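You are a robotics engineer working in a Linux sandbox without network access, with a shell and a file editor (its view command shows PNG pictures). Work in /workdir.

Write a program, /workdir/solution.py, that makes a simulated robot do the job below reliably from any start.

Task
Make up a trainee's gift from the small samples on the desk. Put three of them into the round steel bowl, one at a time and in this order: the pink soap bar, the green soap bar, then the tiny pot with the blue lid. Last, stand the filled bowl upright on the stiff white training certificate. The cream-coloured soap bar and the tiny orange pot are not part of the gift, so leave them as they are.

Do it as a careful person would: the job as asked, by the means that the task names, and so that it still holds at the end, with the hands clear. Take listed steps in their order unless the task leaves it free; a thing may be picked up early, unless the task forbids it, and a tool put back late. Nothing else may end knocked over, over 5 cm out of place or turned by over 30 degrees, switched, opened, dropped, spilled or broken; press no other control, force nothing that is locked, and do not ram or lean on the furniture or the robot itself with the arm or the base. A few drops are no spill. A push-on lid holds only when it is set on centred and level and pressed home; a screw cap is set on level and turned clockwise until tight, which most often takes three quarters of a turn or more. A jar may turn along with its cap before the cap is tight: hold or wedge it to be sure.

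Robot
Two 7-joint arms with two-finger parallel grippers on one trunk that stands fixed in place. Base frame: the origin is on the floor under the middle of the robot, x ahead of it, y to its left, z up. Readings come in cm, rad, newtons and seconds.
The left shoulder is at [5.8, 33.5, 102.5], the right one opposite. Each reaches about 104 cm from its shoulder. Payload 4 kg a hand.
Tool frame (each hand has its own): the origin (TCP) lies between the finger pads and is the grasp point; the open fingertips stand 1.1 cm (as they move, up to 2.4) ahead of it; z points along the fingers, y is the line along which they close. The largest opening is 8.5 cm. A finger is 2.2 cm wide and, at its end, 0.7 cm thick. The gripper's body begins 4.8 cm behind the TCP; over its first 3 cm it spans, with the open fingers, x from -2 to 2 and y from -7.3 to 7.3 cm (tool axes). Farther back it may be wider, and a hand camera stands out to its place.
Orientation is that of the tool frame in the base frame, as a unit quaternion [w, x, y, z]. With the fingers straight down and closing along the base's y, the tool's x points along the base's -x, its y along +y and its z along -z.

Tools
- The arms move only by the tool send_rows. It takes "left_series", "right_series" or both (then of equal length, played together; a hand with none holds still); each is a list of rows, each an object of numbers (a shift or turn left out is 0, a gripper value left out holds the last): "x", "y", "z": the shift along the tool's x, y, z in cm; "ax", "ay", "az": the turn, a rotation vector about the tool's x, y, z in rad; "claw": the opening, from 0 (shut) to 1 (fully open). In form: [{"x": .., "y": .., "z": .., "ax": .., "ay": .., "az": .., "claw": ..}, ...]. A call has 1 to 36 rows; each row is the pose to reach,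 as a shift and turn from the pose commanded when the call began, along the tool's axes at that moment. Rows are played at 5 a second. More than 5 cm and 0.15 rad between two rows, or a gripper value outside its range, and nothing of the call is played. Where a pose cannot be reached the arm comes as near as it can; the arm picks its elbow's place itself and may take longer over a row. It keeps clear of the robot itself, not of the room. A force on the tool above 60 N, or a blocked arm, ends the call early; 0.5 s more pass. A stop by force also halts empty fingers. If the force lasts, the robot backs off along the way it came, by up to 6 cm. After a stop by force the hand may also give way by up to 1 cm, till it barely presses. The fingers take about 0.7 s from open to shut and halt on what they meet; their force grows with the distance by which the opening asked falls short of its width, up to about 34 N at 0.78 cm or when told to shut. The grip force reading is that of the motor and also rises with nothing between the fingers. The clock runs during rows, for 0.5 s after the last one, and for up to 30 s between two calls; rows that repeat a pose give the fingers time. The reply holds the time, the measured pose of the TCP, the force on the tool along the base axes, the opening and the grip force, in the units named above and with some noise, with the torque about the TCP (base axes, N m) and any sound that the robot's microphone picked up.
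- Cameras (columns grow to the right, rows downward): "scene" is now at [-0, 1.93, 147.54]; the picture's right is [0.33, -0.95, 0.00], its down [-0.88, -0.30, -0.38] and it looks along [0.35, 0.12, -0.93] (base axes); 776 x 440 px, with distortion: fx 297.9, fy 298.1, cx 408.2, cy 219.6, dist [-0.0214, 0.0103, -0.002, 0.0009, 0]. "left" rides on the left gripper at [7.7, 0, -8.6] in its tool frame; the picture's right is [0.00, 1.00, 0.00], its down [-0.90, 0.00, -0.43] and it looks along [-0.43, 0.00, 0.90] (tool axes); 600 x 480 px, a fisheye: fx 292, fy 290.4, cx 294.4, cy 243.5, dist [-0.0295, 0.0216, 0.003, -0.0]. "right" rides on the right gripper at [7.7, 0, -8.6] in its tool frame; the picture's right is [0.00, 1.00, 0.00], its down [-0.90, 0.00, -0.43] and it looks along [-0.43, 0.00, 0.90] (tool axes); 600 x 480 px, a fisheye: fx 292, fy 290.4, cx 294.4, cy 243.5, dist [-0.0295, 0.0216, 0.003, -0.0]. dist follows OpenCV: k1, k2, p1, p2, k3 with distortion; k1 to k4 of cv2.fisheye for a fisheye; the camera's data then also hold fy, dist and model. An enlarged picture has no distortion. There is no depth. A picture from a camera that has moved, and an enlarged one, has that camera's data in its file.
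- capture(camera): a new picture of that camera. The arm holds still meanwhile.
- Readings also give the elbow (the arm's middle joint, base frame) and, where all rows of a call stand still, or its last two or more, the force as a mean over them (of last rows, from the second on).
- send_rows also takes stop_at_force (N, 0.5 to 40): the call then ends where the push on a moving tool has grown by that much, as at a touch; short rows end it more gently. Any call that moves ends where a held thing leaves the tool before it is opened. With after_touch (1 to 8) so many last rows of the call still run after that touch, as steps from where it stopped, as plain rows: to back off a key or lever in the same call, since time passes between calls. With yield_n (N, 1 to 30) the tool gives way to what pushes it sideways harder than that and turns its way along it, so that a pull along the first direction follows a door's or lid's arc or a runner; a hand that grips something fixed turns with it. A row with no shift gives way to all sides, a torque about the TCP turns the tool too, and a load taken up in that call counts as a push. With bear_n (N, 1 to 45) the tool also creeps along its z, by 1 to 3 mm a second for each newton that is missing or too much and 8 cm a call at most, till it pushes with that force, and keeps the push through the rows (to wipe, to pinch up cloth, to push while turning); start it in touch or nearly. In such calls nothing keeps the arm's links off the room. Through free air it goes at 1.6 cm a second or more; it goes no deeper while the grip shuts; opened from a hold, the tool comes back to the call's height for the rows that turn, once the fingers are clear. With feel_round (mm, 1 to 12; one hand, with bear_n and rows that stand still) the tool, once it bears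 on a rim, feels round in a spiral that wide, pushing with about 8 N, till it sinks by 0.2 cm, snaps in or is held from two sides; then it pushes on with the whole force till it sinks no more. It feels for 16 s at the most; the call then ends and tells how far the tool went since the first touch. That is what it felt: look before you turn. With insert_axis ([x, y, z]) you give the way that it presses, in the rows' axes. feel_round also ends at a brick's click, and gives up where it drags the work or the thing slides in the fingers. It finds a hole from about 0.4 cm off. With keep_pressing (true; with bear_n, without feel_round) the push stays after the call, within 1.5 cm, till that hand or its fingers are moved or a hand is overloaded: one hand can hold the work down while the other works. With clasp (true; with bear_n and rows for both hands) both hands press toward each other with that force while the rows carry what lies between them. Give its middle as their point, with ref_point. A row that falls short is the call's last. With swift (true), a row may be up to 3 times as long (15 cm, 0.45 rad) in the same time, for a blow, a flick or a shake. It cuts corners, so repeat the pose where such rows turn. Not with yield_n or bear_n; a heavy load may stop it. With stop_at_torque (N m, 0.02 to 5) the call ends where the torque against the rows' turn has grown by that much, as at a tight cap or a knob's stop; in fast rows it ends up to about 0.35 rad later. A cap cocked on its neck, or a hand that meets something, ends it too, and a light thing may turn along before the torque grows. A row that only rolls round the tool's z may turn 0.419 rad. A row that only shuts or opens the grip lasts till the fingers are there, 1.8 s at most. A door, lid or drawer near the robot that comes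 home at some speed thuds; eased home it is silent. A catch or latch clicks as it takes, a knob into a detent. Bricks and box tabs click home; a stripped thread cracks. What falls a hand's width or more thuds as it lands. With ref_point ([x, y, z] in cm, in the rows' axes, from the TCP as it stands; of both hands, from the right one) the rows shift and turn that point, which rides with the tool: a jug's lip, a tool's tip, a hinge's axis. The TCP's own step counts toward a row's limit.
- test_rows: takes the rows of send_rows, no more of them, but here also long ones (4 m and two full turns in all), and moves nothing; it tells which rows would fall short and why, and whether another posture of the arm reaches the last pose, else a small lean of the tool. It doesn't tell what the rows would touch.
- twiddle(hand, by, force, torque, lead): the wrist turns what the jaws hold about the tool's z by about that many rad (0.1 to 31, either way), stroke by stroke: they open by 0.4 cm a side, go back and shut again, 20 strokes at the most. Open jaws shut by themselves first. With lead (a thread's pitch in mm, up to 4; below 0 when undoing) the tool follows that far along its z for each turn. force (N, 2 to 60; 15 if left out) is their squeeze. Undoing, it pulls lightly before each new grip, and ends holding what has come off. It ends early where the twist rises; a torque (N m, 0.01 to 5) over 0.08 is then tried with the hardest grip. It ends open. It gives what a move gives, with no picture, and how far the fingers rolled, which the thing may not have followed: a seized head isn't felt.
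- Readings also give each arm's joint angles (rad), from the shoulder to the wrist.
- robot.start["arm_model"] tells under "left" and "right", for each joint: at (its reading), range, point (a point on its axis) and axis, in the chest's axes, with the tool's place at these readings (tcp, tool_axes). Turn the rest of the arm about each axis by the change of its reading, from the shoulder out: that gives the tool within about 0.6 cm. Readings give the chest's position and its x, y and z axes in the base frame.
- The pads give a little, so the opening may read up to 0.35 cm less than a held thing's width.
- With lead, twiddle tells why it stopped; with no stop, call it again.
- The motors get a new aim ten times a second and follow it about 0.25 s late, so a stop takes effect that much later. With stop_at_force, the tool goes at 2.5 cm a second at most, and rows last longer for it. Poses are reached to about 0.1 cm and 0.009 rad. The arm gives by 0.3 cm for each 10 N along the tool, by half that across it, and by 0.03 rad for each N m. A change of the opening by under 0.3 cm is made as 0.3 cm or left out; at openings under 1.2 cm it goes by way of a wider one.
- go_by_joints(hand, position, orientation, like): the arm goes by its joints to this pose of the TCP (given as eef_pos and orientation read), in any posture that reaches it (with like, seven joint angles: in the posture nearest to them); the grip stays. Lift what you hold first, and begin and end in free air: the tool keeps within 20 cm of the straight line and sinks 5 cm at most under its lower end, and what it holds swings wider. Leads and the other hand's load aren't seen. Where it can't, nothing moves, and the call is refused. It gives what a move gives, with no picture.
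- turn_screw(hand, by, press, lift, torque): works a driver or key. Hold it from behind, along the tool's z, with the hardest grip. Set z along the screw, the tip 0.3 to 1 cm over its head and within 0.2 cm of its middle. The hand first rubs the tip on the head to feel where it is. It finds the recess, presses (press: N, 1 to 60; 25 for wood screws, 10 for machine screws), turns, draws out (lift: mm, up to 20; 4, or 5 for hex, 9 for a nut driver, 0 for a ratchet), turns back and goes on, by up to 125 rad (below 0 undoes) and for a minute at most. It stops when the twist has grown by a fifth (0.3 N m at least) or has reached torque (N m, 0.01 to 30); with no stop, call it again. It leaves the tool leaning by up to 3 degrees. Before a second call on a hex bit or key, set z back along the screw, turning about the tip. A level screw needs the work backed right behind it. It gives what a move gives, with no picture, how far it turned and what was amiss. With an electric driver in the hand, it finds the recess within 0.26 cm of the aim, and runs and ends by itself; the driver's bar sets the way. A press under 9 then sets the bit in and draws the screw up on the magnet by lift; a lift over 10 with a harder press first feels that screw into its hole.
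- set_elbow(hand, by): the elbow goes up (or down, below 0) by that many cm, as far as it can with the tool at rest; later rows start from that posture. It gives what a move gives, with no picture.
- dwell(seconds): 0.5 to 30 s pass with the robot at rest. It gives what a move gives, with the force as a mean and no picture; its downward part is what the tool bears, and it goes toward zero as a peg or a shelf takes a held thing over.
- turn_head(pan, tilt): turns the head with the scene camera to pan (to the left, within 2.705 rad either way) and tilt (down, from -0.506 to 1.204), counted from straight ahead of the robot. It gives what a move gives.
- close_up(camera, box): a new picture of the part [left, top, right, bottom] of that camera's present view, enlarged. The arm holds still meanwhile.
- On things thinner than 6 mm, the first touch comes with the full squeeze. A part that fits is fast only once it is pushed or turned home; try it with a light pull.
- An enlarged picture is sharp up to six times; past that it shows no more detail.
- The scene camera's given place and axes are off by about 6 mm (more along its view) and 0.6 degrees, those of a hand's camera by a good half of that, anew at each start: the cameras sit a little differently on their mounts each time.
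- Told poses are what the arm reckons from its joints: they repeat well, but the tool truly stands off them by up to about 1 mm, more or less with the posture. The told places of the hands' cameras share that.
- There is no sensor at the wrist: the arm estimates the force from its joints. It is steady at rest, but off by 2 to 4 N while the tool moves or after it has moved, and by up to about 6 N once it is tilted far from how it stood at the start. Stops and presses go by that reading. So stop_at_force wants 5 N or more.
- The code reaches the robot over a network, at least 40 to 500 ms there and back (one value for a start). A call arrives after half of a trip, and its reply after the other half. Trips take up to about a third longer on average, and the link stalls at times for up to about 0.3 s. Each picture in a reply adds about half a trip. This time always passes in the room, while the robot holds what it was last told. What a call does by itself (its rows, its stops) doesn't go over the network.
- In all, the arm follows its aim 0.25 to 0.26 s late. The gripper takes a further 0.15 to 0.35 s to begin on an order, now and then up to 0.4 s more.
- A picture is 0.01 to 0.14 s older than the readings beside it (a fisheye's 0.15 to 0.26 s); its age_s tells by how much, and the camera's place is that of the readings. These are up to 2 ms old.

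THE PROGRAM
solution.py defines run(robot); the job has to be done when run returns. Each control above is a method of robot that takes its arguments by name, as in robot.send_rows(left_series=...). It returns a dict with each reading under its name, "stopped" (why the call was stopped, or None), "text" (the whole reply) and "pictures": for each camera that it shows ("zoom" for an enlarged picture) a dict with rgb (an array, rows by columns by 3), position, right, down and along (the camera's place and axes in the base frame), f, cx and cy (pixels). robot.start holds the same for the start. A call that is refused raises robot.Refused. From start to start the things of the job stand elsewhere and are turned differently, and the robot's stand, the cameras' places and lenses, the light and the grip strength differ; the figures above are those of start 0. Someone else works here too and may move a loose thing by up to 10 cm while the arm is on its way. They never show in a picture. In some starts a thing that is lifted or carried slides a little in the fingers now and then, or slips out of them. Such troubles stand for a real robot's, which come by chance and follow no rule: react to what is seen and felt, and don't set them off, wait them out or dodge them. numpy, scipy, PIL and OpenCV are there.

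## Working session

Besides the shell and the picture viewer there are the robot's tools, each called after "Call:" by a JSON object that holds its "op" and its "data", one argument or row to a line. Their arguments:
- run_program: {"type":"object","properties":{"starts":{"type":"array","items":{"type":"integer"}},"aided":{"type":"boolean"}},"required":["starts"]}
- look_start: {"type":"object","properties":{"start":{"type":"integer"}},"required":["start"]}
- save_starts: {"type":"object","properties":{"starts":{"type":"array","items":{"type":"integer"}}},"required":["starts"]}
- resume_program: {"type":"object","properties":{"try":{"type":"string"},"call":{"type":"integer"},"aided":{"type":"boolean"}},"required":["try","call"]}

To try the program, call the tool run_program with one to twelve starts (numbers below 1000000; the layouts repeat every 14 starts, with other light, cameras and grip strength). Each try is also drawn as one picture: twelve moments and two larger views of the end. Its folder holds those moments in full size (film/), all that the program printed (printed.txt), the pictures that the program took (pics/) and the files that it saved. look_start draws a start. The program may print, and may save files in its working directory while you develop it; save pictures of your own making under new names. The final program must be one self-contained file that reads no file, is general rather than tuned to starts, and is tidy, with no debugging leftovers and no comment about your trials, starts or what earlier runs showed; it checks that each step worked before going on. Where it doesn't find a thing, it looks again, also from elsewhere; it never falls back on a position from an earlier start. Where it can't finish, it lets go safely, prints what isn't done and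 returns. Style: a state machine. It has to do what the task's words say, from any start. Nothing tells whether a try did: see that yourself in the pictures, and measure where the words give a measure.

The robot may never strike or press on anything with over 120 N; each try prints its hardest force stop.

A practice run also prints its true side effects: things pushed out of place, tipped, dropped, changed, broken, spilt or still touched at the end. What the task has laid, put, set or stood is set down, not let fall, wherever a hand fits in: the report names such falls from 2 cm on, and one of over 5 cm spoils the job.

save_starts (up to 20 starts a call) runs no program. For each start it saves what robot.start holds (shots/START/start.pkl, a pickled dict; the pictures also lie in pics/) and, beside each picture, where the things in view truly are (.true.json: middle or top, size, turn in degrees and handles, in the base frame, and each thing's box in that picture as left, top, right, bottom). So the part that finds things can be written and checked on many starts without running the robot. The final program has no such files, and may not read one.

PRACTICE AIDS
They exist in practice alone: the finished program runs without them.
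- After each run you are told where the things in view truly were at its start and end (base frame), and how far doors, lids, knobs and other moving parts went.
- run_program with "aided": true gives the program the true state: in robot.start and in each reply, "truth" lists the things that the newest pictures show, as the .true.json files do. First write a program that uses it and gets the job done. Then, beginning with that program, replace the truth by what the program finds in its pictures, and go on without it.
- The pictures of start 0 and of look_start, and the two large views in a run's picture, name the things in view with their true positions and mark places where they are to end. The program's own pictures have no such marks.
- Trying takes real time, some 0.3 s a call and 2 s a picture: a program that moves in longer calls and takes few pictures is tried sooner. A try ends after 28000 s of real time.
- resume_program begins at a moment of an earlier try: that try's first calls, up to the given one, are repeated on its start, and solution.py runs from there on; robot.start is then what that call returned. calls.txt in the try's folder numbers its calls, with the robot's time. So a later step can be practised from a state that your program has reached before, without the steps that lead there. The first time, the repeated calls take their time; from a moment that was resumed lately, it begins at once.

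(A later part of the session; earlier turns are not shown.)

View /workdir/tmp_end_film.png

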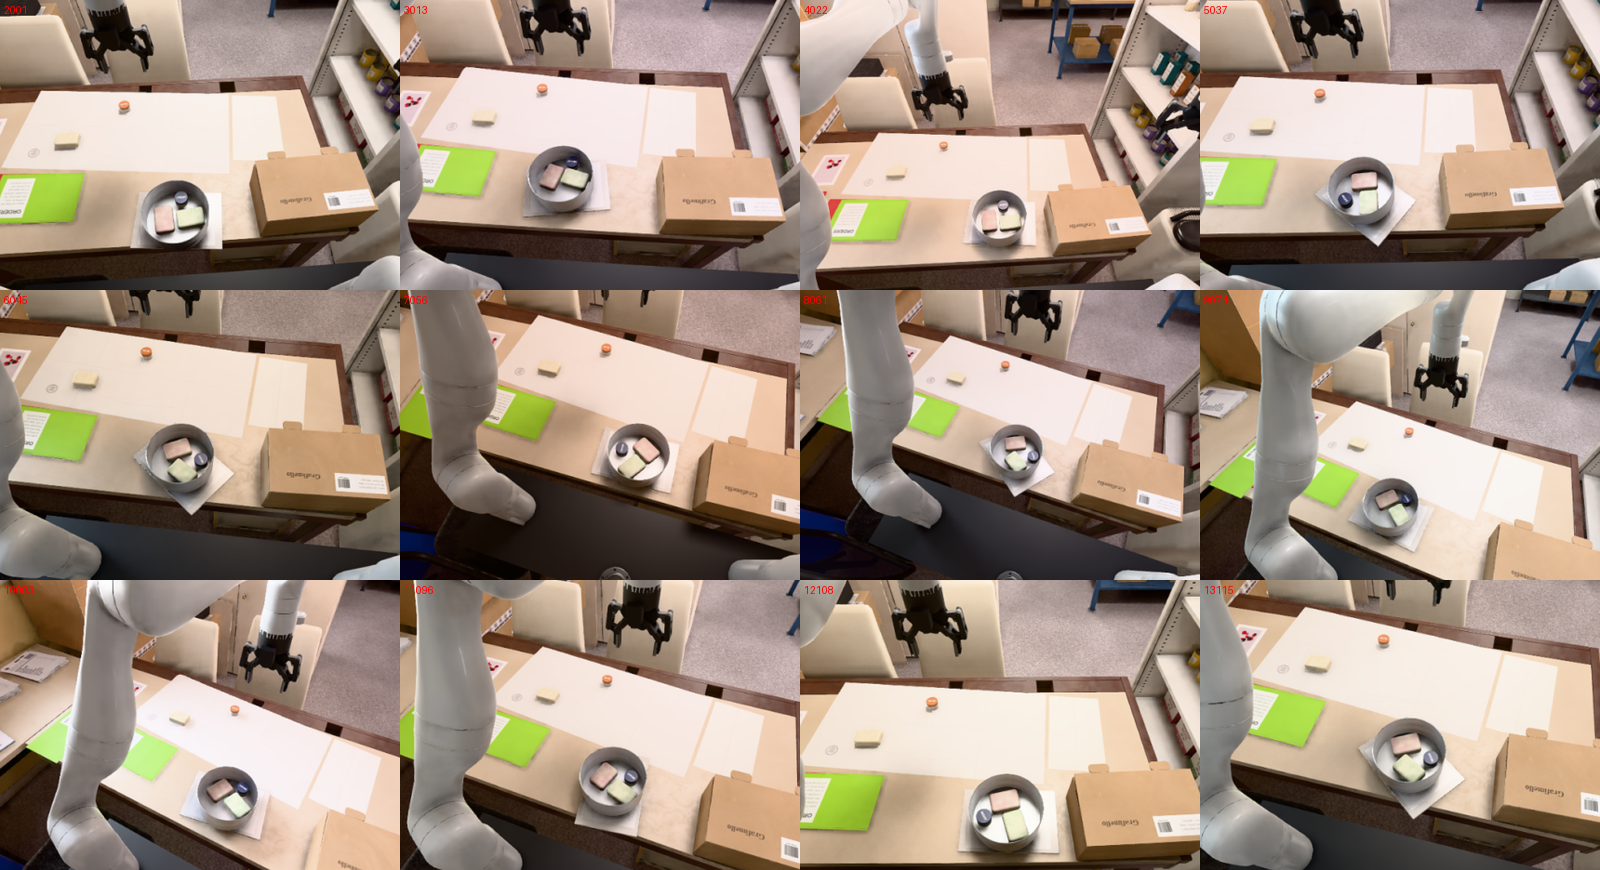

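View /workdir/tmp_seq_a.png

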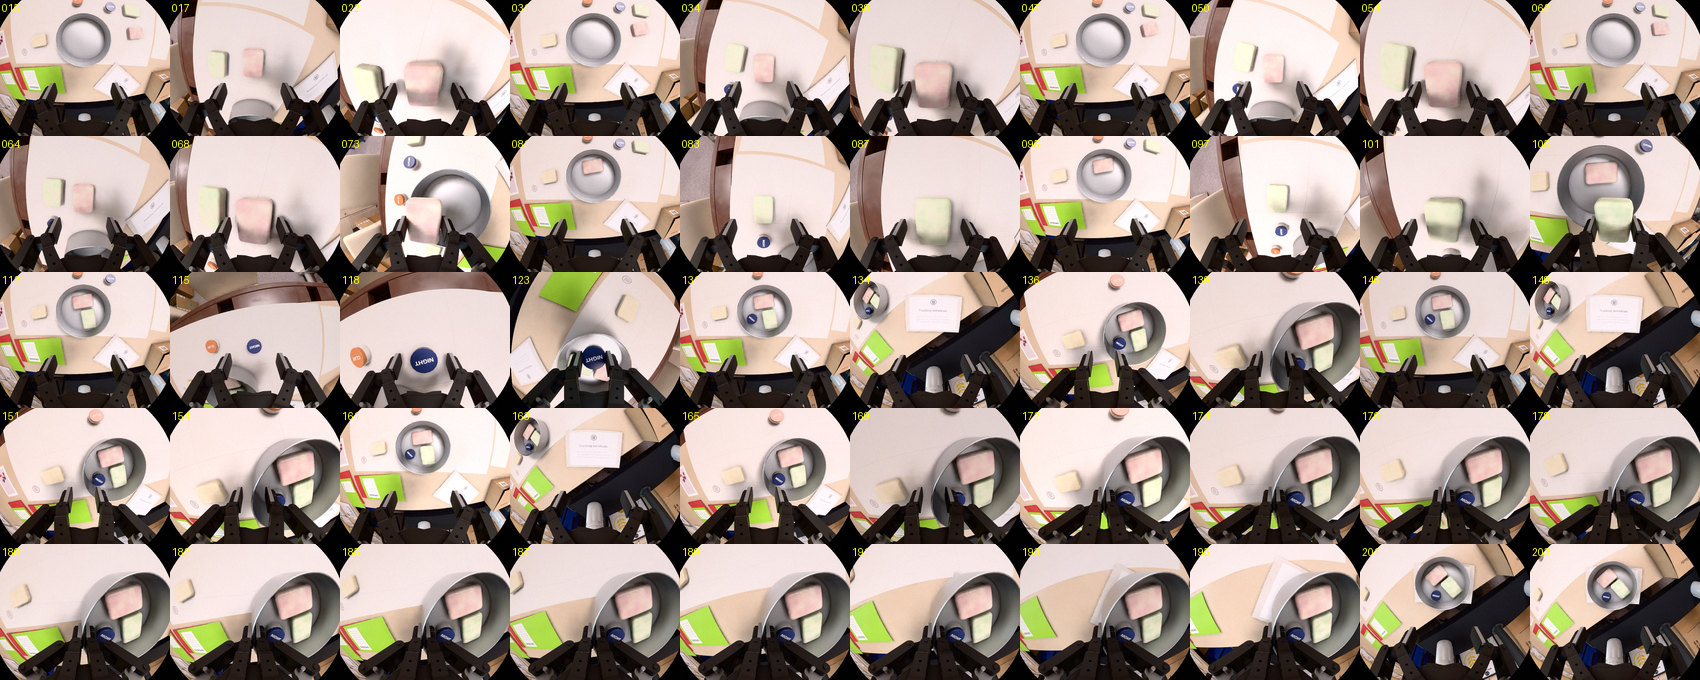

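Call:
{"op": "run_program", "data": {
  "starts": [14001,42005,70006,98007,126009,168010,28015,56019,84020,112021,154023,182024]
}}

```text
start 14001: the program ran to its end; ended at 202 s after 92 calls; force stops 0; side effects: none; picture: runs/027_start14001/film.png
truly, at the start (base frame, cm): unstamped soap bar middle [61.7, 1.9, 76.2], turned 19.0 degrees; steel wash bowl middle [60.0, 25.0, 78.8], turned 90.0 degrees; unstamped soap bar middle [73.0, 4.0, 76.2], turned 90.0 degrees; sample pot middle [73.0, 14.0, 76.4], turned 90.0 degrees; certificate holder middle [35.7, 16.2, 75.3], turned 166.0 degrees; green folder middle [41.2, 49.5, 75.5], its own corners [[48.9, 36.2, 75.3], [49.8, 62.2, 75.5], [33.4, 62.8, 75.5], [32.5, 36.8, 75.4]], 100% lying open; unstamped soap bar middle [62.0, 44.0, 76.2], turned 90.0 degrees; toner box lid middle [34.2, -29.7, 87.2], turned to 4.6 degrees (shut 0.0, open 130.0); red board folder middle [41.6, 54.5, 75.2], turned 87.0 degrees; toner box middle [33.8, -29.8, 80.6], turned 92.0 degrees; large white wrapping sheet middle [67.2, 25.5, 75.0], its own corners [[81.6, -13.0, 75.0], [88.6, 60.6, 75.0], [52.8, 64.1, 75.1], [45.7, -9.6, 75.0]], 100% lying open; wrapping paper offcut middle [65.0, -21.2, 75.0], its own corners [[79.1, -31.1, 75.0], [80.8, -14.1, 75.0], [50.9, -11.3, 75.0], [49.3, -28.2, 75.0]], 100% lying open; sample pot middle [76.0, 26.0, 76.4], turned 90.0 degrees
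truly, at the end (base frame, cm): unstamped soap bar middle [34.0, 18.6, 77.6], turned 35.0 degrees; steel wash bowl middle [36.1, 15.7, 79.3], turned 94.0 degrees; unstamped soap bar middle [38.5, 13.0, 77.6], turned 125.0 degrees; sample pot middle [33.8, 10.4, 77.8], turned -19.0 degrees; certificate holder middle [35.7, 16.0, 75.3], turned 166.0 degrees; toner box lid middle [34.2, -29.7, 87.2], turned to 4.6 degrees (shut 0.0, open 130.0); large white wrapping sheet middle [67.2, 25.5, 75.0], its own corners [[81.6, -13.0, 75.0], [88.6, 60.6, 75.0], [52.8, 64.1, 75.1], [45.7, -9.6, 75.0]], 100% lying open; toner box middle [33.8, -29.8, 80.6], turned 92.0 degrees; sample pot middle [76.0, 26.0, 76.4], turned 90.0 degrees; new toner cartridge middle [33.8, -29.8, 79.4], turned 92.0 degrees; unstamped soap bar middle [62.0, 44.0, 76.2], turned 90.0 degrees
truly, parts that move: toner box lid turns from 0 (shut) to 130 (open) degrees: 4.6 at the start, 4.6 to 4.6 on the way, 4.6 at the end
The gift is made up and stands on the certificate.

start 42005: the program ran to its end; ended at 183 s after 96 calls; force stops 0; side effects: none; picture: runs/027_start42005/film.png
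truly, at the start (base frame, cm): unstamped soap bar middle [69.2, -1.8, 76.2], turned 145.0 degrees; steel wash bowl middle [60.0, 30.0, 78.8], turned 90.0 degrees; unstamped soap bar middle [73.0, 9.0, 76.2], turned 90.0 degrees; sample pot middle [73.0, 19.0, 76.4], turned 90.0 degrees; certificate holder middle [33.9, 10.8, 75.2], turned -105.0 degrees; unstamped soap bar middle [62.0, 49.0, 76.2], turned 90.0 degrees; large white wrapping sheet middle [67.2, 30.5, 75.0], its own corners [[81.6, -8.1, 75.0], [88.7, 65.6, 75.0], [52.8, 69.1, 75.1], [45.7, -4.6, 75.0]], 100% lying open; sample pot middle [76.0, 31.0, 76.4], turned 90.0 degrees; green folder middle [41.2, 54.5, 75.5], its own corners [[48.9, 41.2, 75.3], [49.8, 67.2, 75.5], [33.5, 67.8, 75.5], [32.6, 41.8, 75.4]], 100% lying open; toner box lid middle [34.2, -24.8, 87.2], turned to 4.6 degrees (shut 0.0, open 130.0); red board folder middle [41.6, 59.5, 75.2], turned 87.0 degrees; toner box middle [33.8, -24.8, 80.6], turned 92.0 degrees; new toner cartridge middle [33.8, -24.8, 79.4], turned 92.0 degrees
truly, at the end (base frame, cm): unstamped soap bar middle [36.5, 13.3, 77.6], turned 142.0 degrees; steel wash bowl middle [33.5, 10.6, 79.3], turned 85.0 degrees; unstamped soap bar middle [30.0, 9.4, 77.6], turned 53.0 degrees; sample pot middle [36.5, 6.0, 77.8], turned 48.0 degrees; certificate holder middle [34.0, 10.6, 75.2], turned -106.0 degrees; toner box lid middle [34.2, -24.8, 87.2], turned to 4.6 degrees (shut 0.0, open 130.0); large white wrapping sheet middle [67.2, 30.5, 75.0], its own corners [[81.6, -8.1, 75.0], [88.7, 65.6, 75.0], [52.8, 69.1, 75.1], [45.7, -4.6, 75.0]], 100% lying open; toner box middle [33.8, -24.8, 80.6], turned 92.0 degrees; sample pot middle [76.0, 31.0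, 76.4], turned 90.0 degrees; new toner cartridge middle [33.8, -24.8, 79.4], turned 92.0 degrees
truly, parts that move: toner box lid turns from 0 (shut) to 130 (open) degrees: 4.6 at the start, 4.6 to 4.6 on the way, 4.6 at the end
The gift is made up and stands on the certificate.

start 70006: the program ran to its end; ended at 206 s after 107 calls; force stops 0; side effects: none; picture: runs/027_start70006/film.png
truly, at the start (base frame, cm): unstamped soap bar middle [63.0, -5.8, 76.2], turned -150.0 degrees; steel wash bowl middle [55.0, 25.0, 78.8], turned 90.0 degrees; unstamped soap bar middle [68.0, 4.0, 76.2], turned 90.0 degrees; sample pot middle [68.0, 14.0, 76.4], turned 90.0 degrees; certificate holder middle [29.9, 10.3, 75.3], turned -69.0 degrees; toner box lid middle [29.2, -29.8, 87.2], turned to 4.6 degrees (shut 0.0, open 130.0); large white wrapping sheet middle [62.2, 25.5, 75.0], its own corners [[76.6, -13.1, 75.0], [83.7, 60.6, 75.0], [47.8, 64.1, 75.1], [40.7, -9.6, 75.0]], 100% lying open; unstamped soap bar middle [57.0, 44.0, 76.2], turned 90.0 degrees; toner box middle [28.8, -29.8, 80.6], turned 92.0 degrees; wrapping paper offcut middle [60.0, -21.2, 75.0], its own corners [[74.1, -31.1, 75.0], [75.7, -14.2, 75.0], [45.9, -11.3, 75.0], [44.3, -28.2, 75.0]], 100% lying open; new toner cartridge middle [28.8, -29.8, 79.4], turned 92.0 degrees; sample pot middle [71.0, 26.0, 76.4], turned 90.0 degrees; green folder middle [36.2, 49.5, 75.5], its own corners [[43.9, 36.2, 75.3], [44.8, 62.2, 75.5], [28.5, 62.8, 75.5], [27.6, 36.8, 75.4]], 100% lying open; red board folder middle [36.6, 54.5, 75.2], turned 87.0 degrees
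truly, at the end (base frame, cm): unstamped soap bar middle [27.9, 12.9, 77.6], turned -141.0 degrees; steel wash bowl middle [30.3, 10.1, 79.3], turned 99.0 degrees; unstamped soap bar middle [33.6, 8.2, 77.6], turned 129.0 degrees; sample pot middle [27.8, 4.9, 77.8], turned -15.0 degrees; certificate holder middle [29.9, 10.2, 75.3], turned -69.0 degrees; toner box lid middle [29.2, -29.8, 87.2], turned to 4.6 degrees (shut 0.0, open 130.0); large white wrapping sheet middle [62.2, 25.5, 75.0], its own corners [[76.6, -13.1, 75.0], [83.7, 60.6, 75.0], [47.8, 64.0, 75.1], [40.7, -9.6, 75.0]], 100% lying open; sample pot middle [71.0, 26.0, 76.4], turned 90.0 degrees; toner box middle [28.8, -29.8, 80.6], turned 92.0 degrees; new toner cartridge middle [28.8, -29.8, 79.4], turned 92.0 degrees; unstamped soap bar middle [57.0, 44.0, 76.2], turned 90.0 degrees
truly, parts that move: toner box lid turns from 0 (shut) to 130 (open) degrees: 4.6 at the start, 4.6 to 4.6 on the way, 4.6 at the end
carry_bowl: the steel bowl has slipped out of the fingers
The gift is made up and stands on the certificate.

start 98007: the program ran to its end; ended at 202 s after 100 calls; force stops 0; side effects: none; picture: runs/027_start98007/film.png
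truly, at the start (base frame, cm): unstamped soap bar middle [64.8, -6.7, 76.2], turned 83.0 degrees; steel wash bowl middle [55.0, 25.0, 78.8], turned 90.0 degrees; unstamped soap bar middle [68.0, 4.0, 76.2], turned 90.0 degrees; sample pot middle [68.0, 14.0, 76.4], turned 90.0 degrees; certificate holder middle [30.7, 1.1, 75.3], turned 98.0 degrees; large white wrapping sheet middle [62.2, 25.5, 75.0], its own corners [[76.6, -13.1, 75.0], [83.7, 60.6, 75.0], [47.8, 64.1, 75.1], [40.7, -9.6, 75.0]], 100% lying open; unstamped soap bar middle [57.0, 44.0, 76.2], turned 90.0 degrees; toner box lid middle [29.2, -29.8, 87.2], turned to 4.6 degrees (shut 0.0, open 130.0); green folder middle [36.2, 49.5, 75.5], its own corners [[43.9, 36.2, 75.3], [44.8, 62.2, 75.5], [28.5, 62.8, 75.5], [27.6, 36.8, 75.4]], 100% lying open; sample pot middle [71.0, 26.0, 76.4], turned 90.0 degrees; red board folder middle [36.6, 54.5, 75.2], turned 87.0 degrees; toner box middle [28.8, -29.8, 80.6], turned 92.0 degrees; new toner cartridge middle [28.8, -29.8, 79.4], turned 92.0 degrees
truly, at the end (base frame, cm): unstamped soap bar middle [26.2, 1.0, 77.6], turned 75.0 degrees; steel wash bowl middle [30.2, 0.8, 79.3], turned 85.0 degrees; unstamped soap bar middle [33.0, -1.2, 77.6], turned 166.0 degrees; sample pot middle [32.1, 5.7, 77.8], turned 171.0 degrees; certificate holder middle [30.7, 1.0, 75.3], turned 98.0 degrees; toner box lid middle [29.2, -29.8, 87.2], turned to 4.6 degrees (shut 0.0, open 130.0); large white wrapping sheet middle [62.2, 25.5, 75.0], its own corners [[76.6, -13.1, 75.0], [83.7, 60.6, 75.0], [47.8, 64.0, 75.1], [40.7, -9.6, 75.0]], 100% lying open; sample pot middle [71.0, 26.0, 76.4], turned 90.0 degrees; toner box middle [28.8, -29.8, 80.6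], turned 92.0 degrees; new toner cartridge middle [28.8, -29.8, 79.4], turned 92.0 degrees; unstamped soap bar middle [57.0, 44.0, 76.2], turned 90.0 degrees
truly, parts that move: toner box lid turns from 0 (shut) to 130 (open) degrees: 4.6 at the start, 4.6 to 4.6 on the way, 4.6 at the end
The gift is made up and stands on the certificate.

start 126009: the program ran to its end; ended at 186 s after 92 calls; force stops 0; side effects: none; picture: runs/027_start126009/film.png
truly, at the start (base frame, cm): unstamped soap bar middle [62.2, -0.7, 76.2], turned -149.0 degrees; steel wash bowl middle [60.0, 25.0, 78.8], turned 90.0 degrees; unstamped soap bar middle [73.0, 4.0, 76.2], turned 90.0 degrees; sample pot middle [73.0, 14.0, 76.4], turned 90.0 degrees; certificate holder middle [34.3, 17.0, 75.2], turned -77.0 degrees; green folder middle [41.2, 49.5, 75.5], its own corners [[48.9, 36.2, 75.3], [49.8, 62.2, 75.5], [33.4, 62.8, 75.5], [32.5, 36.8, 75.4]], 100% lying open; toner box lid middle [34.2, -29.7, 87.2], turned to 4.6 degrees (shut 0.0, open 130.0); unstamped soap bar middle [62.0, 44.0, 76.2], turned 90.0 degrees; red board folder middle [41.6, 54.5, 75.2], turned 87.0 degrees; toner box middle [33.8, -29.8, 80.6], turned 92.0 degrees; new toner cartridge middle [33.8, -29.8, 79.4], turned 92.0 degrees; large white wrapping sheet middle [67.2, 25.5, 75.0], its own corners [[81.6, -13.0, 75.0], [88.6, 60.6, 75.0], [52.8, 64.1, 75.1], [45.7, -9.6, 75.0]], 100% lying open; wrapping paper offcut middle [65.0, -21.2, 75.0], its own corners [[79.1, -31.1, 75.0], [80.8, -14.1, 75.0], [50.9, -11.3, 75.0], [49.3, -28.2, 75.0]], 100% lying open
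truly, at the end (base frame, cm): unstamped soap bar middle [32.8, 19.4, 77.6], turned -145.0 degrees; steel wash bowl middle [34.9, 16.6, 79.3], turned 94.0 degrees; unstamped soap bar middle [36.1, 13.0, 77.6], turned 125.0 degrees; sample pot middle [40.1, 18.0, 77.8], turned 121.0 degrees; certificate holder middle [34.3, 16.9, 75.2], turned -77.0 degrees; toner box lid middle [34.2, -29.7, 87.2], turned to 4.6 degrees (shut 0.0, open 130.0); large white wrapping sheet middle [67.2, 25.5, 75.0], its own corners [[81.6, -13.0, 75.0], [88.6, 60.6, 75.0], [52.8, 64.1, 75.1], [45.8, -9.6, 75.0]], 100% lying open; toner box middle [33.8, -29.8, 80.6], turned 92.0 degrees; new toner cartridge middle [33.8, -29.8, 79.4], turned 92.0 degrees; sample pot middle [76.0, 26.0, 76.4], turned 90.0 degrees; unstamped soap bar middle [62.0, 44.0, 76.2], turned 90.0 degrees
truly, parts that move: toner box lid turns from 0 (shut) to 130 (open) degrees: 4.6 at the start, 4.6 to 4.6 on the way, 4.6 at the end
The gift is made up and stands on the certificate.

start 168010: the program ran to its end; ended at 190 s after 92 calls; force stops 0; side effects: none; picture: runs/027_start168010/film.png
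truly, at the start (base frame, cm): unstamped soap bar middle [61.6, -5.6, 76.2], turned 19.0 degrees; steel wash bowl middle [55.0, 25.0, 78.8], turned 90.0 degrees; unstamped soap bar middle [68.0, 4.0, 76.2], turned 90.0 degrees; sample pot middle [68.0, 14.0, 76.4], turned 90.0 degrees; certificate holder middle [30.3, 17.2, 75.2], turned 77.0 degrees; toner box lid middle [29.2, -29.8, 87.2], turned to 4.6 degrees (shut 0.0, open 130.0); unstamped soap bar middle [57.0, 44.0, 76.2], turned 90.0 degrees; wrapping paper offcut middle [60.0, -21.2, 75.0], its own corners [[74.1, -31.1, 75.0], [75.8, -14.1, 75.0], [45.9, -11.3, 75.0], [44.3, -28.2, 75.0]], 100% lying open; toner box middle [28.8, -29.8, 80.6], turned 92.0 degrees; green folder middle [36.2, 49.5, 75.5], its own corners [[43.9, 36.2, 75.3], [44.8, 62.2, 75.5], [28.4, 62.8, 75.5], [27.5, 36.8, 75.4]], 100% lying open; new toner cartridge middle [28.8, -29.8, 79.4], turned 92.0 degrees; large white wrapping sheet middle [62.2, 25.5, 75.0], its own corners [[76.6, -13.0, 75.0], [83.6, 60.6, 75.0], [47.8, 64.1, 75.1], [40.7, -9.6, 75.0]], 100% lying open; red board folder middle [36.6, 54.5, 75.2], turned 87.0 degrees
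truly, at the end (base frame, cm): unstamped soap bar middle [28.9, 20.2, 77.6], turned 34.0 degrees; steel wash bowl middle [30.9, 17.0, 79.3], turned 93.0 degrees; unstamped soap bar middle [31.8, 13.5, 77.6], turned 124.0 degrees; sample pot middle [35.9, 18.4, 77.8], turned 119.0 degrees; certificate holder middle [30.3, 17.1, 75.2], turned 77.0 degrees; toner box lid middle [29.2, -29.8, 87.2], turned to 4.6 degrees (shut 0.0, open 130.0); large white wrapping sheet middle [62.2, 25.5, 75.0], its own corners [[76.6, -13.0, 75.0], [83.6, 60.6, 75.0], [47.8, 64.1, 75.1], [40.8, -9.6, 75.0]], 100% lying open; sample pot middle [71.0, 26.0, 76.4], turned 90.0 degrees; toner box middle [28.8, -29.8, 80.6], turned 92.0 degrees; new toner cartridge middle [28.8, -29.8, 79.4], turned 92.0 degrees; unstamped soap bar middle [57.0, 44.0, 76.2], turned 90.0 degrees
truly, parts that move: toner box lid turns from 0 (shut) to 130 (open) degrees: 4.6 at the start, 4.6 to 4.6 on the way, 4.6 at the end
The gift is made up and stands on the certificate.

start 28015: the program ran to its end; ended at 408 s after 199 calls; force stops 0; side effects: none; picture: runs/027_start28015/film.png
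truly, at the start (base frame, cm): unstamped soap bar middle [61.7, 1.9, 76.2], turned 19.0 degrees; steel wash bowl middle [60.0, 25.0, 78.8], turned 90.0 degrees; unstamped soap bar middle [73.0, 4.0, 76.2], turned 90.0 degrees; sample pot middle [73.0, 14.0, 76.4], turned 90.0 degrees; certificate holder middle [35.7, 16.2, 75.3], turned 166.0 degrees; toner box lid middle [34.2, -29.8, 87.2], turned to 4.6 degrees (shut 0.0, open 130.0); toner box middle [33.8, -29.8, 80.6], turned 92.0 degrees; new toner cartridge middle [33.8, -29.8, 79.4], turned 92.0 degrees; green folder middle [41.2, 49.5, 75.5], its own corners [[48.9, 36.2, 75.3], [49.8, 62.2, 75.5], [33.5, 62.8, 75.5], [32.6, 36.8, 75.4]], 100% lying open; unstamped soap bar middle [62.0, 44.0, 76.2], turned 90.0 degrees; wrapping paper offcut middle [65.0, -21.2, 75.0], its own corners [[79.1, -31.1, 75.0], [80.7, -14.2, 75.0], [50.9, -11.3, 75.0], [49.3, -28.2, 75.0]], 100% lying open; red board folder middle [41.6, 54.5, 75.2], turned 87.0 degrees; large white wrapping sheet middle [67.2, 25.5, 75.0], its own corners [[81.6, -13.1, 75.0], [88.7, 60.6, 75.0], [52.8, 64.1, 75.1], [45.7, -9.6, 75.0]], 100% lying open
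truly, at the end (base frame, cm): unstamped soap bar middle [39.5, 51.3, 77.6], turned 35.0 degrees; steel wash bowl middle [41.7, 48.4, 79.2], turned 94.0 degrees; unstamped soap bar middle [42.5, 45.1, 77.6], turned 125.0 degrees; sample pot middle [47.0, 49.8, 77.8], turned 150.0 degrees; certificate holder middle [35.9, 16.1, 75.3], turned 167.0 degrees; toner box lid middle [34.2, -29.8, 87.2], turned to 4.6 degrees (shut 0.0, open 130.0); large white wrapping sheet middle [67.2, 25.5, 75.0], its own corners [[81.6, -13.0, 75.0], [88.7, 60.6, 75.0], [52.8, 64.0, 75.1], [45.7, -9.6, 75.0]], 100% lying open; toner box middle [33.8, -29.8, 80.6], turned 92.0 degrees; new toner cartridge middle [33.8, -29.8, 79.4], turned 92.0 degrees; sample pot middle [76.0, 26.0, 76.4], turned 90.0 degrees; unstamped soap bar middle [62.0, 44.0, 76.2], turned 90.0 degrees
truly, parts that move: toner box lid turns from 0 (shut) to 130 (open) degrees: 4.6 at the start, 4.6 to 4.6 on the way, 4.6 at the end
approach: the green soap bar is nowhere to be seen
The gift is made up and stands on the certificate.

start 56019: the program ran to its end; ended at 198 s after 96 calls; force stops 0; side effects: none; picture: runs/027_start56019/film.png
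truly, at the start (base frame, cm): unstamped soap bar middle [69.2, -1.8, 76.2], turned 145.0 degrees; steel wash bowl middle [60.0, 30.0, 78.8], turned 90.0 degrees; unstamped soap bar middle [73.0, 9.0, 76.2], turned 90.0 degrees; sample pot middle [73.0, 19.0, 76.4], turned 90.0 degrees; certificate holder middle [33.9, 10.8, 75.2], turned -105.0 degrees; toner box lid middle [34.2, -24.8, 87.2], turned to 4.6 degrees (shut 0.0, open 130.0); toner box middle [33.8, -24.8, 80.6], turned 92.0 degrees; new toner cartridge middle [33.8, -24.8, 79.4], turned 92.0 degrees; wrapping paper offcut middle [65.0, -16.2, 75.0], its own corners [[79.1, -26.1, 75.0], [80.7, -9.2, 75.0], [50.9, -6.3, 75.0], [49.3, -23.2, 75.0]], 100% lying open; green folder middle [41.2, 54.5, 75.5], its own corners [[48.9, 41.2, 75.3], [49.8, 67.2, 75.5], [33.5, 67.8, 75.5], [32.6, 41.8, 75.4]], 100% lying open
truly, at the end (base frame, cm): unstamped soap bar middle [37.0, 13.8, 77.6], turned 149.0 degrees; steel wash bowl middle [34.3, 11.1, 79.3], turned 92.0 degrees; unstamped soap bar middle [33.4, 7.9, 77.6], turned 59.0 degrees; sample pot middle [30.3, 12.8, 77.8], turned 83.0 degrees; certificate holder middle [33.9, 10.7, 75.2], turned -106.0 degrees; toner box lid middle [34.2, -24.8, 87.2], turned to 4.6 degrees (shut 0.0, open 130.0); large white wrapping sheet middle [67.2, 30.5, 75.0], its own corners [[81.6, -8.1, 75.0], [88.7, 65.6, 75.0], [52.8, 69.0, 75.1], [45.7, -4.6, 75.0]], 100% lying open; toner box middle [33.8, -24.8, 80.6], turned 92.0 degrees; sample pot middle [76.0, 31.0, 76.4], turned 90.0 degrees; new toner cartridge middle [33.8, -24.8, 79.4], turned 92.0 degrees
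truly, parts that move: toner box lid turns from 0 (shut) to 130 (open) degrees: 4.6 at the start, 4.6 to 4.6 on the way, 4.6 at the end
The gift is made up and stands on the certificate.

start 84020: the program ran to its end; ended at 177 s after 94 calls; force stops 0; side effects: none; picture: runs/027_start84020/film.png
truly, at the start (base frame, cm): unstamped soap bar middle [63.0, -5.8, 76.2], turned -150.0 degrees; steel wash bowl middle [55.0, 25.0, 78.8], turned 90.0 degrees; unstamped soap bar middle [68.0, 4.0, 76.2], turned 90.0 degrees; sample pot middle [68.0, 14.0, 76.4], turned 90.0 degrees; certificate holder middle [29.9, 10.3, 75.3], turned -69.0 degrees; toner box lid middle [29.2, -29.8, 87.2], turned to 4.6 degrees (shut 0.0, open 130.0); toner box middle [28.8, -29.8, 80.6], turned 92.0 degrees; new toner cartridge middle [28.8, -29.8, 79.4], turned 92.0 degrees; large white wrapping sheet middle [62.2, 25.5, 75.0], its own corners [[76.6, -13.1, 75.0], [83.7, 60.6, 75.0], [47.8, 64.1, 75.1], [40.7, -9.6, 75.0]], 100% lying open; green folder middle [36.2, 49.5, 75.5], its own corners [[43.9, 36.2, 75.3], [44.8, 62.2, 75.5], [28.5, 62.8, 75.5], [27.6, 36.8, 75.4]], 100% lying open; unstamped soap bar middle [57.0, 44.0, 76.2], turned 90.0 degrees
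truly, at the end (base frame, cm): unstamped soap bar middle [28.8, 12.6, 77.6], turned -144.0 degrees; steel wash bowl middle [30.7, 9.9, 79.3], turned 96.0 degrees; unstamped soap bar middle [31.9, 6.1, 77.6], turned 126.0 degrees; sample pot middle [36.0, 11.2, 77.8], turned 121.0 degrees; certificate holder middle [29.9, 10.2, 75.3], turned -69.0 degrees; toner box lid middle [29.2, -29.8, 87.2], turned to 4.6 degrees (shut 0.0, open 130.0); large white wrapping sheet middle [62.2, 25.5, 75.0], its own corners [[76.6, -13.1, 75.0], [83.7, 60.6, 75.0], [47.8, 64.0, 75.1], [40.7, -9.6, 75.0]], 100% lying open; sample pot middle [71.0, 26.0, 76.4], turned 90.0 degrees; toner box middle [28.8, -29.8, 80.6], turned 92.0 degrees; new toner cartridge middle [28.8, -29.8, 79.4], turned 92.0 degrees; unstamped soap bar middle [57.0, 44.0, 76.2], turned 90.0 degrees
truly, parts that move: toner box lid turns from 0 (shut) to 130 (open) degrees: 4.6 at the start, 4.6 to 4.6 on the way, 4.6 at the end
The gift is made up and stands on the certificate.

start 112021: the program ran to its end; ended at 184 s after 100 calls; force stops 0; side effects: none; picture: runs/027_start112021/film.png
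truly, at the start (base frame, cm): unstamped soap bar middle [64.8, -6.7, 76.2], turned 83.0 degrees; steel wash bowl middle [55.0, 25.0, 78.8], turned 90.0 degrees; unstamped soap bar middle [68.0, 4.0, 76.2], turned 90.0 degrees; sample pot middle [68.0, 14.0, 76.4], turned 90.0 degrees; certificate holder middle [30.7, 1.1, 75.3], turned 98.0 degrees; large white wrapping sheet middle [62.2, 25.5, 75.0], its own corners [[76.6, -13.1, 75.0], [83.7, 60.6, 75.0], [47.8, 64.1, 75.1], [40.7, -9.6, 75.0]], 100% lying open; unstamped soap bar middle [57.0, 44.0, 76.2], turned 90.0 degrees; sample pot middle [71.0, 26.0, 76.4], turned 90.0 degrees; toner box lid middle [29.2, -29.8, 87.2], turned to 4.6 degrees (shut 0.0, open 130.0); green folder middle [36.2, 49.5, 75.5], its own corners [[43.9, 36.2, 75.3], [44.8, 62.2, 75.5], [28.5, 62.8, 75.5], [27.6, 36.8, 75.4]], 100% lying open; red board folder middle [36.6, 54.5, 75.2], turned 87.0 degrees; toner box middle [28.8, -29.8, 80.6], turned 92.0 degrees; new toner cartridge middle [28.8, -29.8, 79.4], turned 92.0 degrees
truly, at the end (base frame, cm): unstamped soap bar middle [26.3, 1.0, 77.6], turned 77.0 degrees; steel wash bowl middle [30.2, 0.9, 79.3], turned 86.0 degrees; unstamped soap bar middle [33.0, -0.8, 77.6], turned 166.0 degrees; sample pot middle [32.1, 5.7, 77.8], turned 172.0 degrees; certificate holder middle [30.7, 1.0, 75.2], turned 98.0 degrees; toner box lid middle [29.2, -29.8, 87.2], turned to 4.6 degrees (shut 0.0, open 130.0); large white wrapping sheet middle [62.2, 25.5, 75.0], its own corners [[76.6, -13.1, 75.0], [83.7, 60.6, 75.0], [47.8, 64.0, 75.1], [40.7, -9.6, 75.0]], 100% lying open; sample pot middle [71.0, 26.0, 76.4], turned 90.0 degrees; toner box middle [28.8, -29.8, 80.6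], turned 92.0 degrees; new toner cartridge middle [28.8, -29.8, 79.4], turned 92.0 degrees; unstamped soap bar middle [57.0, 44.0, 76.2], turned 90.0 degrees
truly, parts that move: toner box lid turns from 0 (shut) to 130 (open) degrees: 4.6 at the start, 4.6 to 4.6 on the way, 4.6 at the end
The gift is made up and stands on the certificate.

start 154023: the program ran to its end; ended at 199 s after 103 calls; force stops 0; side effects: none; picture: runs/027_start154023/film.png
truly, at the start (base frame, cm): unstamped soap bar middle [62.2, -0.7, 76.2], turned -149.0 degrees; steel wash bowl middle [60.0, 25.0, 78.8], turned 90.0 degrees; unstamped soap bar middle [73.0, 4.0, 76.2], turned 90.0 degrees; sample pot middle [73.0, 14.0, 76.4], turned 90.0 degrees; certificate holder middle [34.3, 17.0, 75.2], turned -77.0 degrees; toner box lid middle [34.2, -29.7, 87.2], turned to 4.6 degrees (shut 0.0, open 130.0); green folder middle [41.2, 49.5, 75.5], its own corners [[48.9, 36.2, 75.3], [49.8, 62.2, 75.5], [33.4, 62.8, 75.5], [32.5, 36.8, 75.4]], 100% lying open; unstamped soap bar middle [62.0, 44.0, 76.2], turned 90.0 degrees; large white wrapping sheet middle [67.2, 25.5, 75.0], its own corners [[81.6, -13.0, 75.0], [88.6, 60.6, 75.0], [52.8, 64.1, 75.1], [45.7, -9.6, 75.0]], 100% lying open; red board folder middle [41.6, 54.5, 75.2], turned 87.0 degrees; toner box middle [33.8, -29.8, 80.6], turned 92.0 degrees; new toner cartridge middle [33.8, -29.8, 79.4], turned 92.0 degrees; sample pot middle [76.0, 26.0, 76.4], turned 90.0 degrees
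truly, at the end (base frame, cm): unstamped soap bar middle [31.7, 20.1, 77.6], turned -141.0 degrees; steel wash bowl middle [34.2, 17.3, 79.3], turned 88.0 degrees; unstamped soap bar middle [35.1, 13.7, 77.6], turned 129.0 degrees; sample pot middle [39.0, 19.1, 77.8], turned 124.0 degrees; certificate holder middle [34.3, 17.0, 75.2], turned -77.0 degrees; toner box lid middle [34.2, -29.7, 87.2], turned to 4.6 degrees (shut 0.0, open 130.0); large white wrapping sheet middle [67.2, 25.5, 75.0], its own corners [[81.6, -13.0, 75.0], [88.6, 60.6, 75.0], [52.8, 64.1, 75.1], [45.7, -9.6, 75.0]], 100% lying open; toner box middle [33.8, -29.8, 80.6], turned 92.0 degrees; sample pot middle [76.0, 26.0, 76.4], turned 90.0 degrees; new toner cartridge middle [33.8, -29.8, 79.4], turned 92.0 degrees; unstamped soap bar middle [62.0, 44.0, 76.2], turned 90.0 degrees
truly, parts that move: toner box lid turns from 0 (shut) to 130 (open) degrees: 4.6 at the start, 4.6 to 4.6 on the way, 4.6 at the end
carry_sample: the pink soap bar has slipped out of the fingers
The gift is made up and stands on the certificate.

start 182024: the program ran to its end; ended at 170 s after 92 calls; force stops 0; side effects: none; picture: runs/027_start182024/film.png
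truly, at the start (base frame, cm): unstamped soap bar middle [61.6, -5.6, 76.2], turned 19.0 degrees; steel wash bowl middle [55.0, 25.0, 78.8], turned 90.0 degrees; unstamped soap bar middle [68.0, 4.0, 76.2], turned 90.0 degrees; sample pot middle [68.0, 14.0, 76.4], turned 90.0 degrees; certificate holder middle [30.3, 17.2, 75.2], turned 77.0 degrees; toner box lid middle [29.2, -29.8, 87.2], turned to 4.6 degrees (shut 0.0, open 130.0); unstamped soap bar middle [57.0, 44.0, 76.2], turned 90.0 degrees; green folder middle [36.2, 49.5, 75.5], its own corners [[43.9, 36.2, 75.3], [44.8, 62.2, 75.5], [28.5, 62.8, 75.5], [27.6, 36.8, 75.4]], 100% lying open; red board folder middle [36.6, 54.5, 75.2], turned 87.0 degrees; toner box middle [28.8, -29.8, 80.6], turned 92.0 degrees; new toner cartridge middle [28.8, -29.8, 79.4], turned 92.0 degrees; large white wrapping sheet middle [62.2, 25.5, 75.0], its own corners [[76.6, -13.1, 75.0], [83.7, 60.6, 75.0], [47.8, 64.1, 75.1], [40.7, -9.6, 75.0]], 100% lying open
truly, at the end (base frame, cm): unstamped soap bar middle [28.7, 19.8, 77.6], turned 34.0 degrees; steel wash bowl middle [30.7, 16.8, 79.3], turned 93.0 degrees; unstamped soap bar middle [31.2, 13.0, 77.6], turned 123.0 degrees; sample pot middle [35.6, 18.0, 77.8], turned 119.0 degrees; certificate holder middle [30.3, 17.1, 75.2], turned 77.0 degrees; toner box lid middle [29.2, -29.8, 87.2], turned to 4.6 degrees (shut 0.0, open 130.0); large white wrapping sheet middle [62.2, 25.5, 75.0], its own corners [[76.6, -13.1, 75.0], [83.7, 60.6, 75.0], [47.8, 64.1, 75.1], [40.7, -9.6, 75.0]], 100% lying open; sample pot middle [71.0, 26.0, 76.4], turned 90.0 degrees; toner box middle [28.8, -29.8, 80.6], turned 92.0 degrees; new toner cartridge middle [28.8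, -29.8, 79.4], turned 92.0 degrees; unstamped soap bar middle [57.0, 44.0, 76.2], turned 90.0 degrees
truly, parts that move: toner box lid turns from 0 (shut) to 130 (open) degrees: 4.6 at the start, 4.6 to 4.6 on the way, 4.6 at the end
The gift is made up and stands on the certificate.
```

```bash
cd /workdir; ls runs/027_start28015; cat runs/027_start28015/printed.txt; ls runs/027_start28015/pics | wc -l; cat dev/p0_head.py
```

```text
calls.txt
film
film.png
pics
printed.txt
solution.py
approach: the green soap bar is nowhere to be seen
The gift is made up and stands on the certificate.
168
"""Make up the trainee's gift: three samples into the bowl, the bowl onto the certificate.

The left arm does the work and finds everything with its hand camera.
Lengths are in cm, angles in rad, and places in the base frame.
"""
from collections import Counter, defaultdict
from dataclasses import dataclass, field, replace
from itertools import product

import cv2
import numpy as np
from scipy.optimize import least_squares
from scipy.spatial.transform import Rotation

DESK_Z = 75.0
BAR_SIZE = (7.6, 5.2, 2.4)
POT_SIZE = (3.9, 3.9, 2.8)
LID_HEIGHT = 1.0
CARD_SIZE = (25.0, 17.0, 0.5)
BOWL_SIZE = (18.0, 18.0, 7.5)
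BOWL_INSIDE_RADIUS = 8.45
BOWL_WALL_RADIUS = 8.7
BOWL_FLOOR = 0.85

PINK, GREEN, CREAM = "pink soap bar", "green soap bar", "cream soap bar"
BLUE, ORANGE = "pot with the blue lid", "orange pot"
BOWL, CARD = "steel bowl", "training certificate"
GIFT = (PINK, GREEN, BLUE)
BARS = (PINK, GREEN, CREAM)
SAMPLES = (*BARS, BLUE, ORANGE)

SHOULDER = np.array([5.8, 33.5, 102.5])
WRIST_TO_TCP = 31.0
WRIST_REACH = (27.0, 71.5)
YAW_RANGE = 2.3
FULL_OPENING = 8.5
CAMERA_PLACE = np.array([7.7, 0.0, -8.6])
MOUNT_ERROR = np.array([0.3, 0.3, 0.5, 0.005, 0.005, 0.005])
UP = np.array([0.0, 0.0, 1.0])
FINGERS_DOWN = np.diag([1.0, -1.0, -1.0])


# ---------------------------------------------------------------- geometry

def wrap(angle, period=2 * np.pi):
    return (angle + period / 2) % period - period / 2


def turn_z(yaw):
    return Rotation.from_rotvec(np.multiply.outer(yaw, UP)).as_matrix()


def tool_axes(attitude):
    """Axes of a downward tool for (yaw, tilt of the closing line, lean about that line)."""
    return Rotation.from_euler("ZXY", attitude).as_matrix() @ FINGERS_DOWN


def bearing(place):
    """Direction in which the arm reaches out to a place."""
    offset = np.asarray(place)[..., :2] - SHOULDER[:2]
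    return np.arctan2(offset[..., 1], offset[..., 0])


def reachable(place, attitude):
    wrist = place - WRIST_TO_TCP * tool_axes(attitude)[..., 2]
    stretch = np.linalg.norm(wrist - SHOULDER, axis=-1)
    twist = np.abs(np.asarray(attitude)[..., 0] - bearing(wrist))
    return (stretch > WRIST_REACH[0]) & (stretch < WRIST_REACH[1]) & (twist < YAW_RANGE)


def project(eye, points, level):
    """Where the rays from an eye through the points meet a level."""
    rays = points - eye
    return eye + rays * (level - eye[2]) / rays[..., 2:]


def prism_distance(beside, above):
    """Signed distance from a prism, given those from its side and from its top."""
    outside = np.hypot(np.maximum(beside, 0), np.maximum(above, 0))
    return outside + np.minimum(np.maximum(beside, above), 0)


@dataclass(frozen=True)
class Thing:
    """An upright prism with rounded vertical edges; foot is the middle of its underside."""
    name: str
    size: tuple
    rounding: float
    look: "Look"
    foot: np.ndarray = field(default_factory=lambda: DESK_Z * UP)
    yaw: float = 0.0

    @property
    def top(self):
        return self.foot[2] + self.size[2]

    @property
    def crown(self):
        return self.foot + self.size[2] * UP

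    @property
    def bearing_level(self):
        return self.foot[2] + BOWL_FLOOR if self.name == BOWL else self.top

    @property
    def is_round(self):
        return 2 * self.rounding >= self.size[0]

    def gap(self, points):
        """Signed distance of points from the footprint, seen from above."""
        local = np.abs((points[..., :2] - self.foot[:2]) @ turn_z(self.yaw)[:2, :2])
        local -= np.array(self.size[:2]) / 2 - self.rounding
        return prism_distance(local[..., 0], local[..., 1]) - self.rounding

    def distance(self, points):
        return prism_distance(self.gap(points), points[..., 2] - self.top)

    def outline(self, height=0.0, count=32):
        """Points evenly spread round the thing at a height above its foot."""
        angle = np.linspace(0, 2 * np.pi, 64, endpoint=False) + np.pi / 64
        rays = np.c_[np.cos(angle), np.sin(angle)]
        ring = np.sign(rays) * (np.array(self.size[:2]) / 2 - self.rounding) + self.rounding * rays
        ring = resample(ring, count)
        return np.c_[ring, np.full(count, height)] @ turn_z(self.yaw).T + self.foot

    def contour(self, eye):
        """The polygon that bounds the thing for an eye, anticlockwise and cast on the level of its top."""
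        rings = np.vstack([self.outline(height, 200) for height in self.look.band])
        return cv2.convexHull(project(eye, rings, self.top)[:, :2].astype(np.float32))[:, 0]

    def sides(self):
        """The tool's yaws at which the thing can be gripped, each with its width there."""
        if self.is_round:
            return [(yaw, self.size[0]) for yaw in np.arange(-np.pi, np.pi, np.pi / 12)]
        return [(self.yaw + quarter * np.pi / 2, self.size[1 - quarter % 2]) for quarter in range(4)]


class LyingPot(Thing):
    """A pot on its side. Only its lid shows well, so it is centred there, with room for its body either way."""

    def contour(self, eye):
        radius = self.size[0] / 2
        x, y, z = (eye - self.foot) @ turn_z(self.yaw)
        brim = np.arctan2(z - radius, x) + np.linspace(np.pi / 2, -np.pi / 2, 24)
        face = brim - np.pi if y > LID_HEIGHT / 2 else brim[::-1]
        angle = np.r_[brim, face]
        rims = np.c_[radius * np.cos(angle), np.repeat([-0.5, 0.5], 24) * LID_HEIGHT, radius * (1 + np.sin(angle))]
        return project(eye, rims @ turn_z(self.yaw).T + self.foot, self.top)[:, :2]

    def sides(self):
        return super().sides()[1::2]


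@dataclass(frozen=True)
class Wall:
    """The bowl as an obstacle for what is inside it."""
    bowl: Thing

    def distance(self, points):
        inward = BOWL_INSIDE_RADIUS - np.linalg.norm(points[..., :2] - self.bowl.foot[:2], axis=-1)
        return prism_distance(inward, points[..., 2] - self.bowl.top)


def apart(thing, other):
    return np.linalg.norm(thing.foot - other.foot)


def resample(polygon, count):
    """Points evenly spread along a closed polygon."""
    closed = np.vstack([polygon, polygon[:1]])
    run = np.r_[0, np.cumsum(np.linalg.norm(np.diff(closed, axis=0), axis=1))]
    stops = np.linspace(0, run[-1], count, endpoint=False)
    return np.column_stack([np.interp(stops, run, column) for column in closed.T])


def fingertip_lead(opening):
    """How far the fingertips stand ahead of the TCP; they swing forward as they shut."""
    return np.sqrt(5.75 ** 2 - (opening / 2 - 0.57) ** 2) - 3.3


def hand_parts(opening):
    """Corners of the two fingers, the palm and the camera, in the tool frame."""
    def mirrored(corners):
        return np.array([(side * x, y, z) for x, y, z in corners for side in (-1, 1)])

    # (half width, out from the pad, back from the tip)
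    profile = [(1.1, 0.0, 0.0), (1.1, 0.7, 0.0), (0.8, 1.3, 0.7), (1.1, 0.0, 2.0), (1.0, 1.9, 2.0),
               (1.2, 2.5, 3.3), (1.4, 3.1, 4.6), (1.4, 3.2, 5.6), (1.4, 3.4, 6.6), (1.4, 3.7, 8.0)]
    finger = mirrored((x, min(opening / 2 + out, 7.4), fingertip_lead(opening) - back) for x, out, back in profile)
    palm = mirrored((x, y, z) for x, z in ((2.0, -4.8), (3.8, -7.5)) for y in (-2.0, 2.0))
    camera = [(x, y, z) for x, z in ((-5.5, -8.0), (5.5, -8.0), (6.3, -7.7), (9.3, -7.0), (10.3, -9.5))
              for y in (-2.0, 2.0)]
    return finger, finger * [1, -1, 1], palm, np.array(camera)


def hand_points(opening):
    return np.vstack(hand_parts(opening))


def clearance(points, obstacles):
    """Least distance between each set of points (last two axes) and the obstacles."""
    least = np.full(points.shape[:-2], np.inf)
    for obstacle in obstacles:
        least = np.minimum(least, obstacle.distance(points).min(axis=-1))
    return least
```

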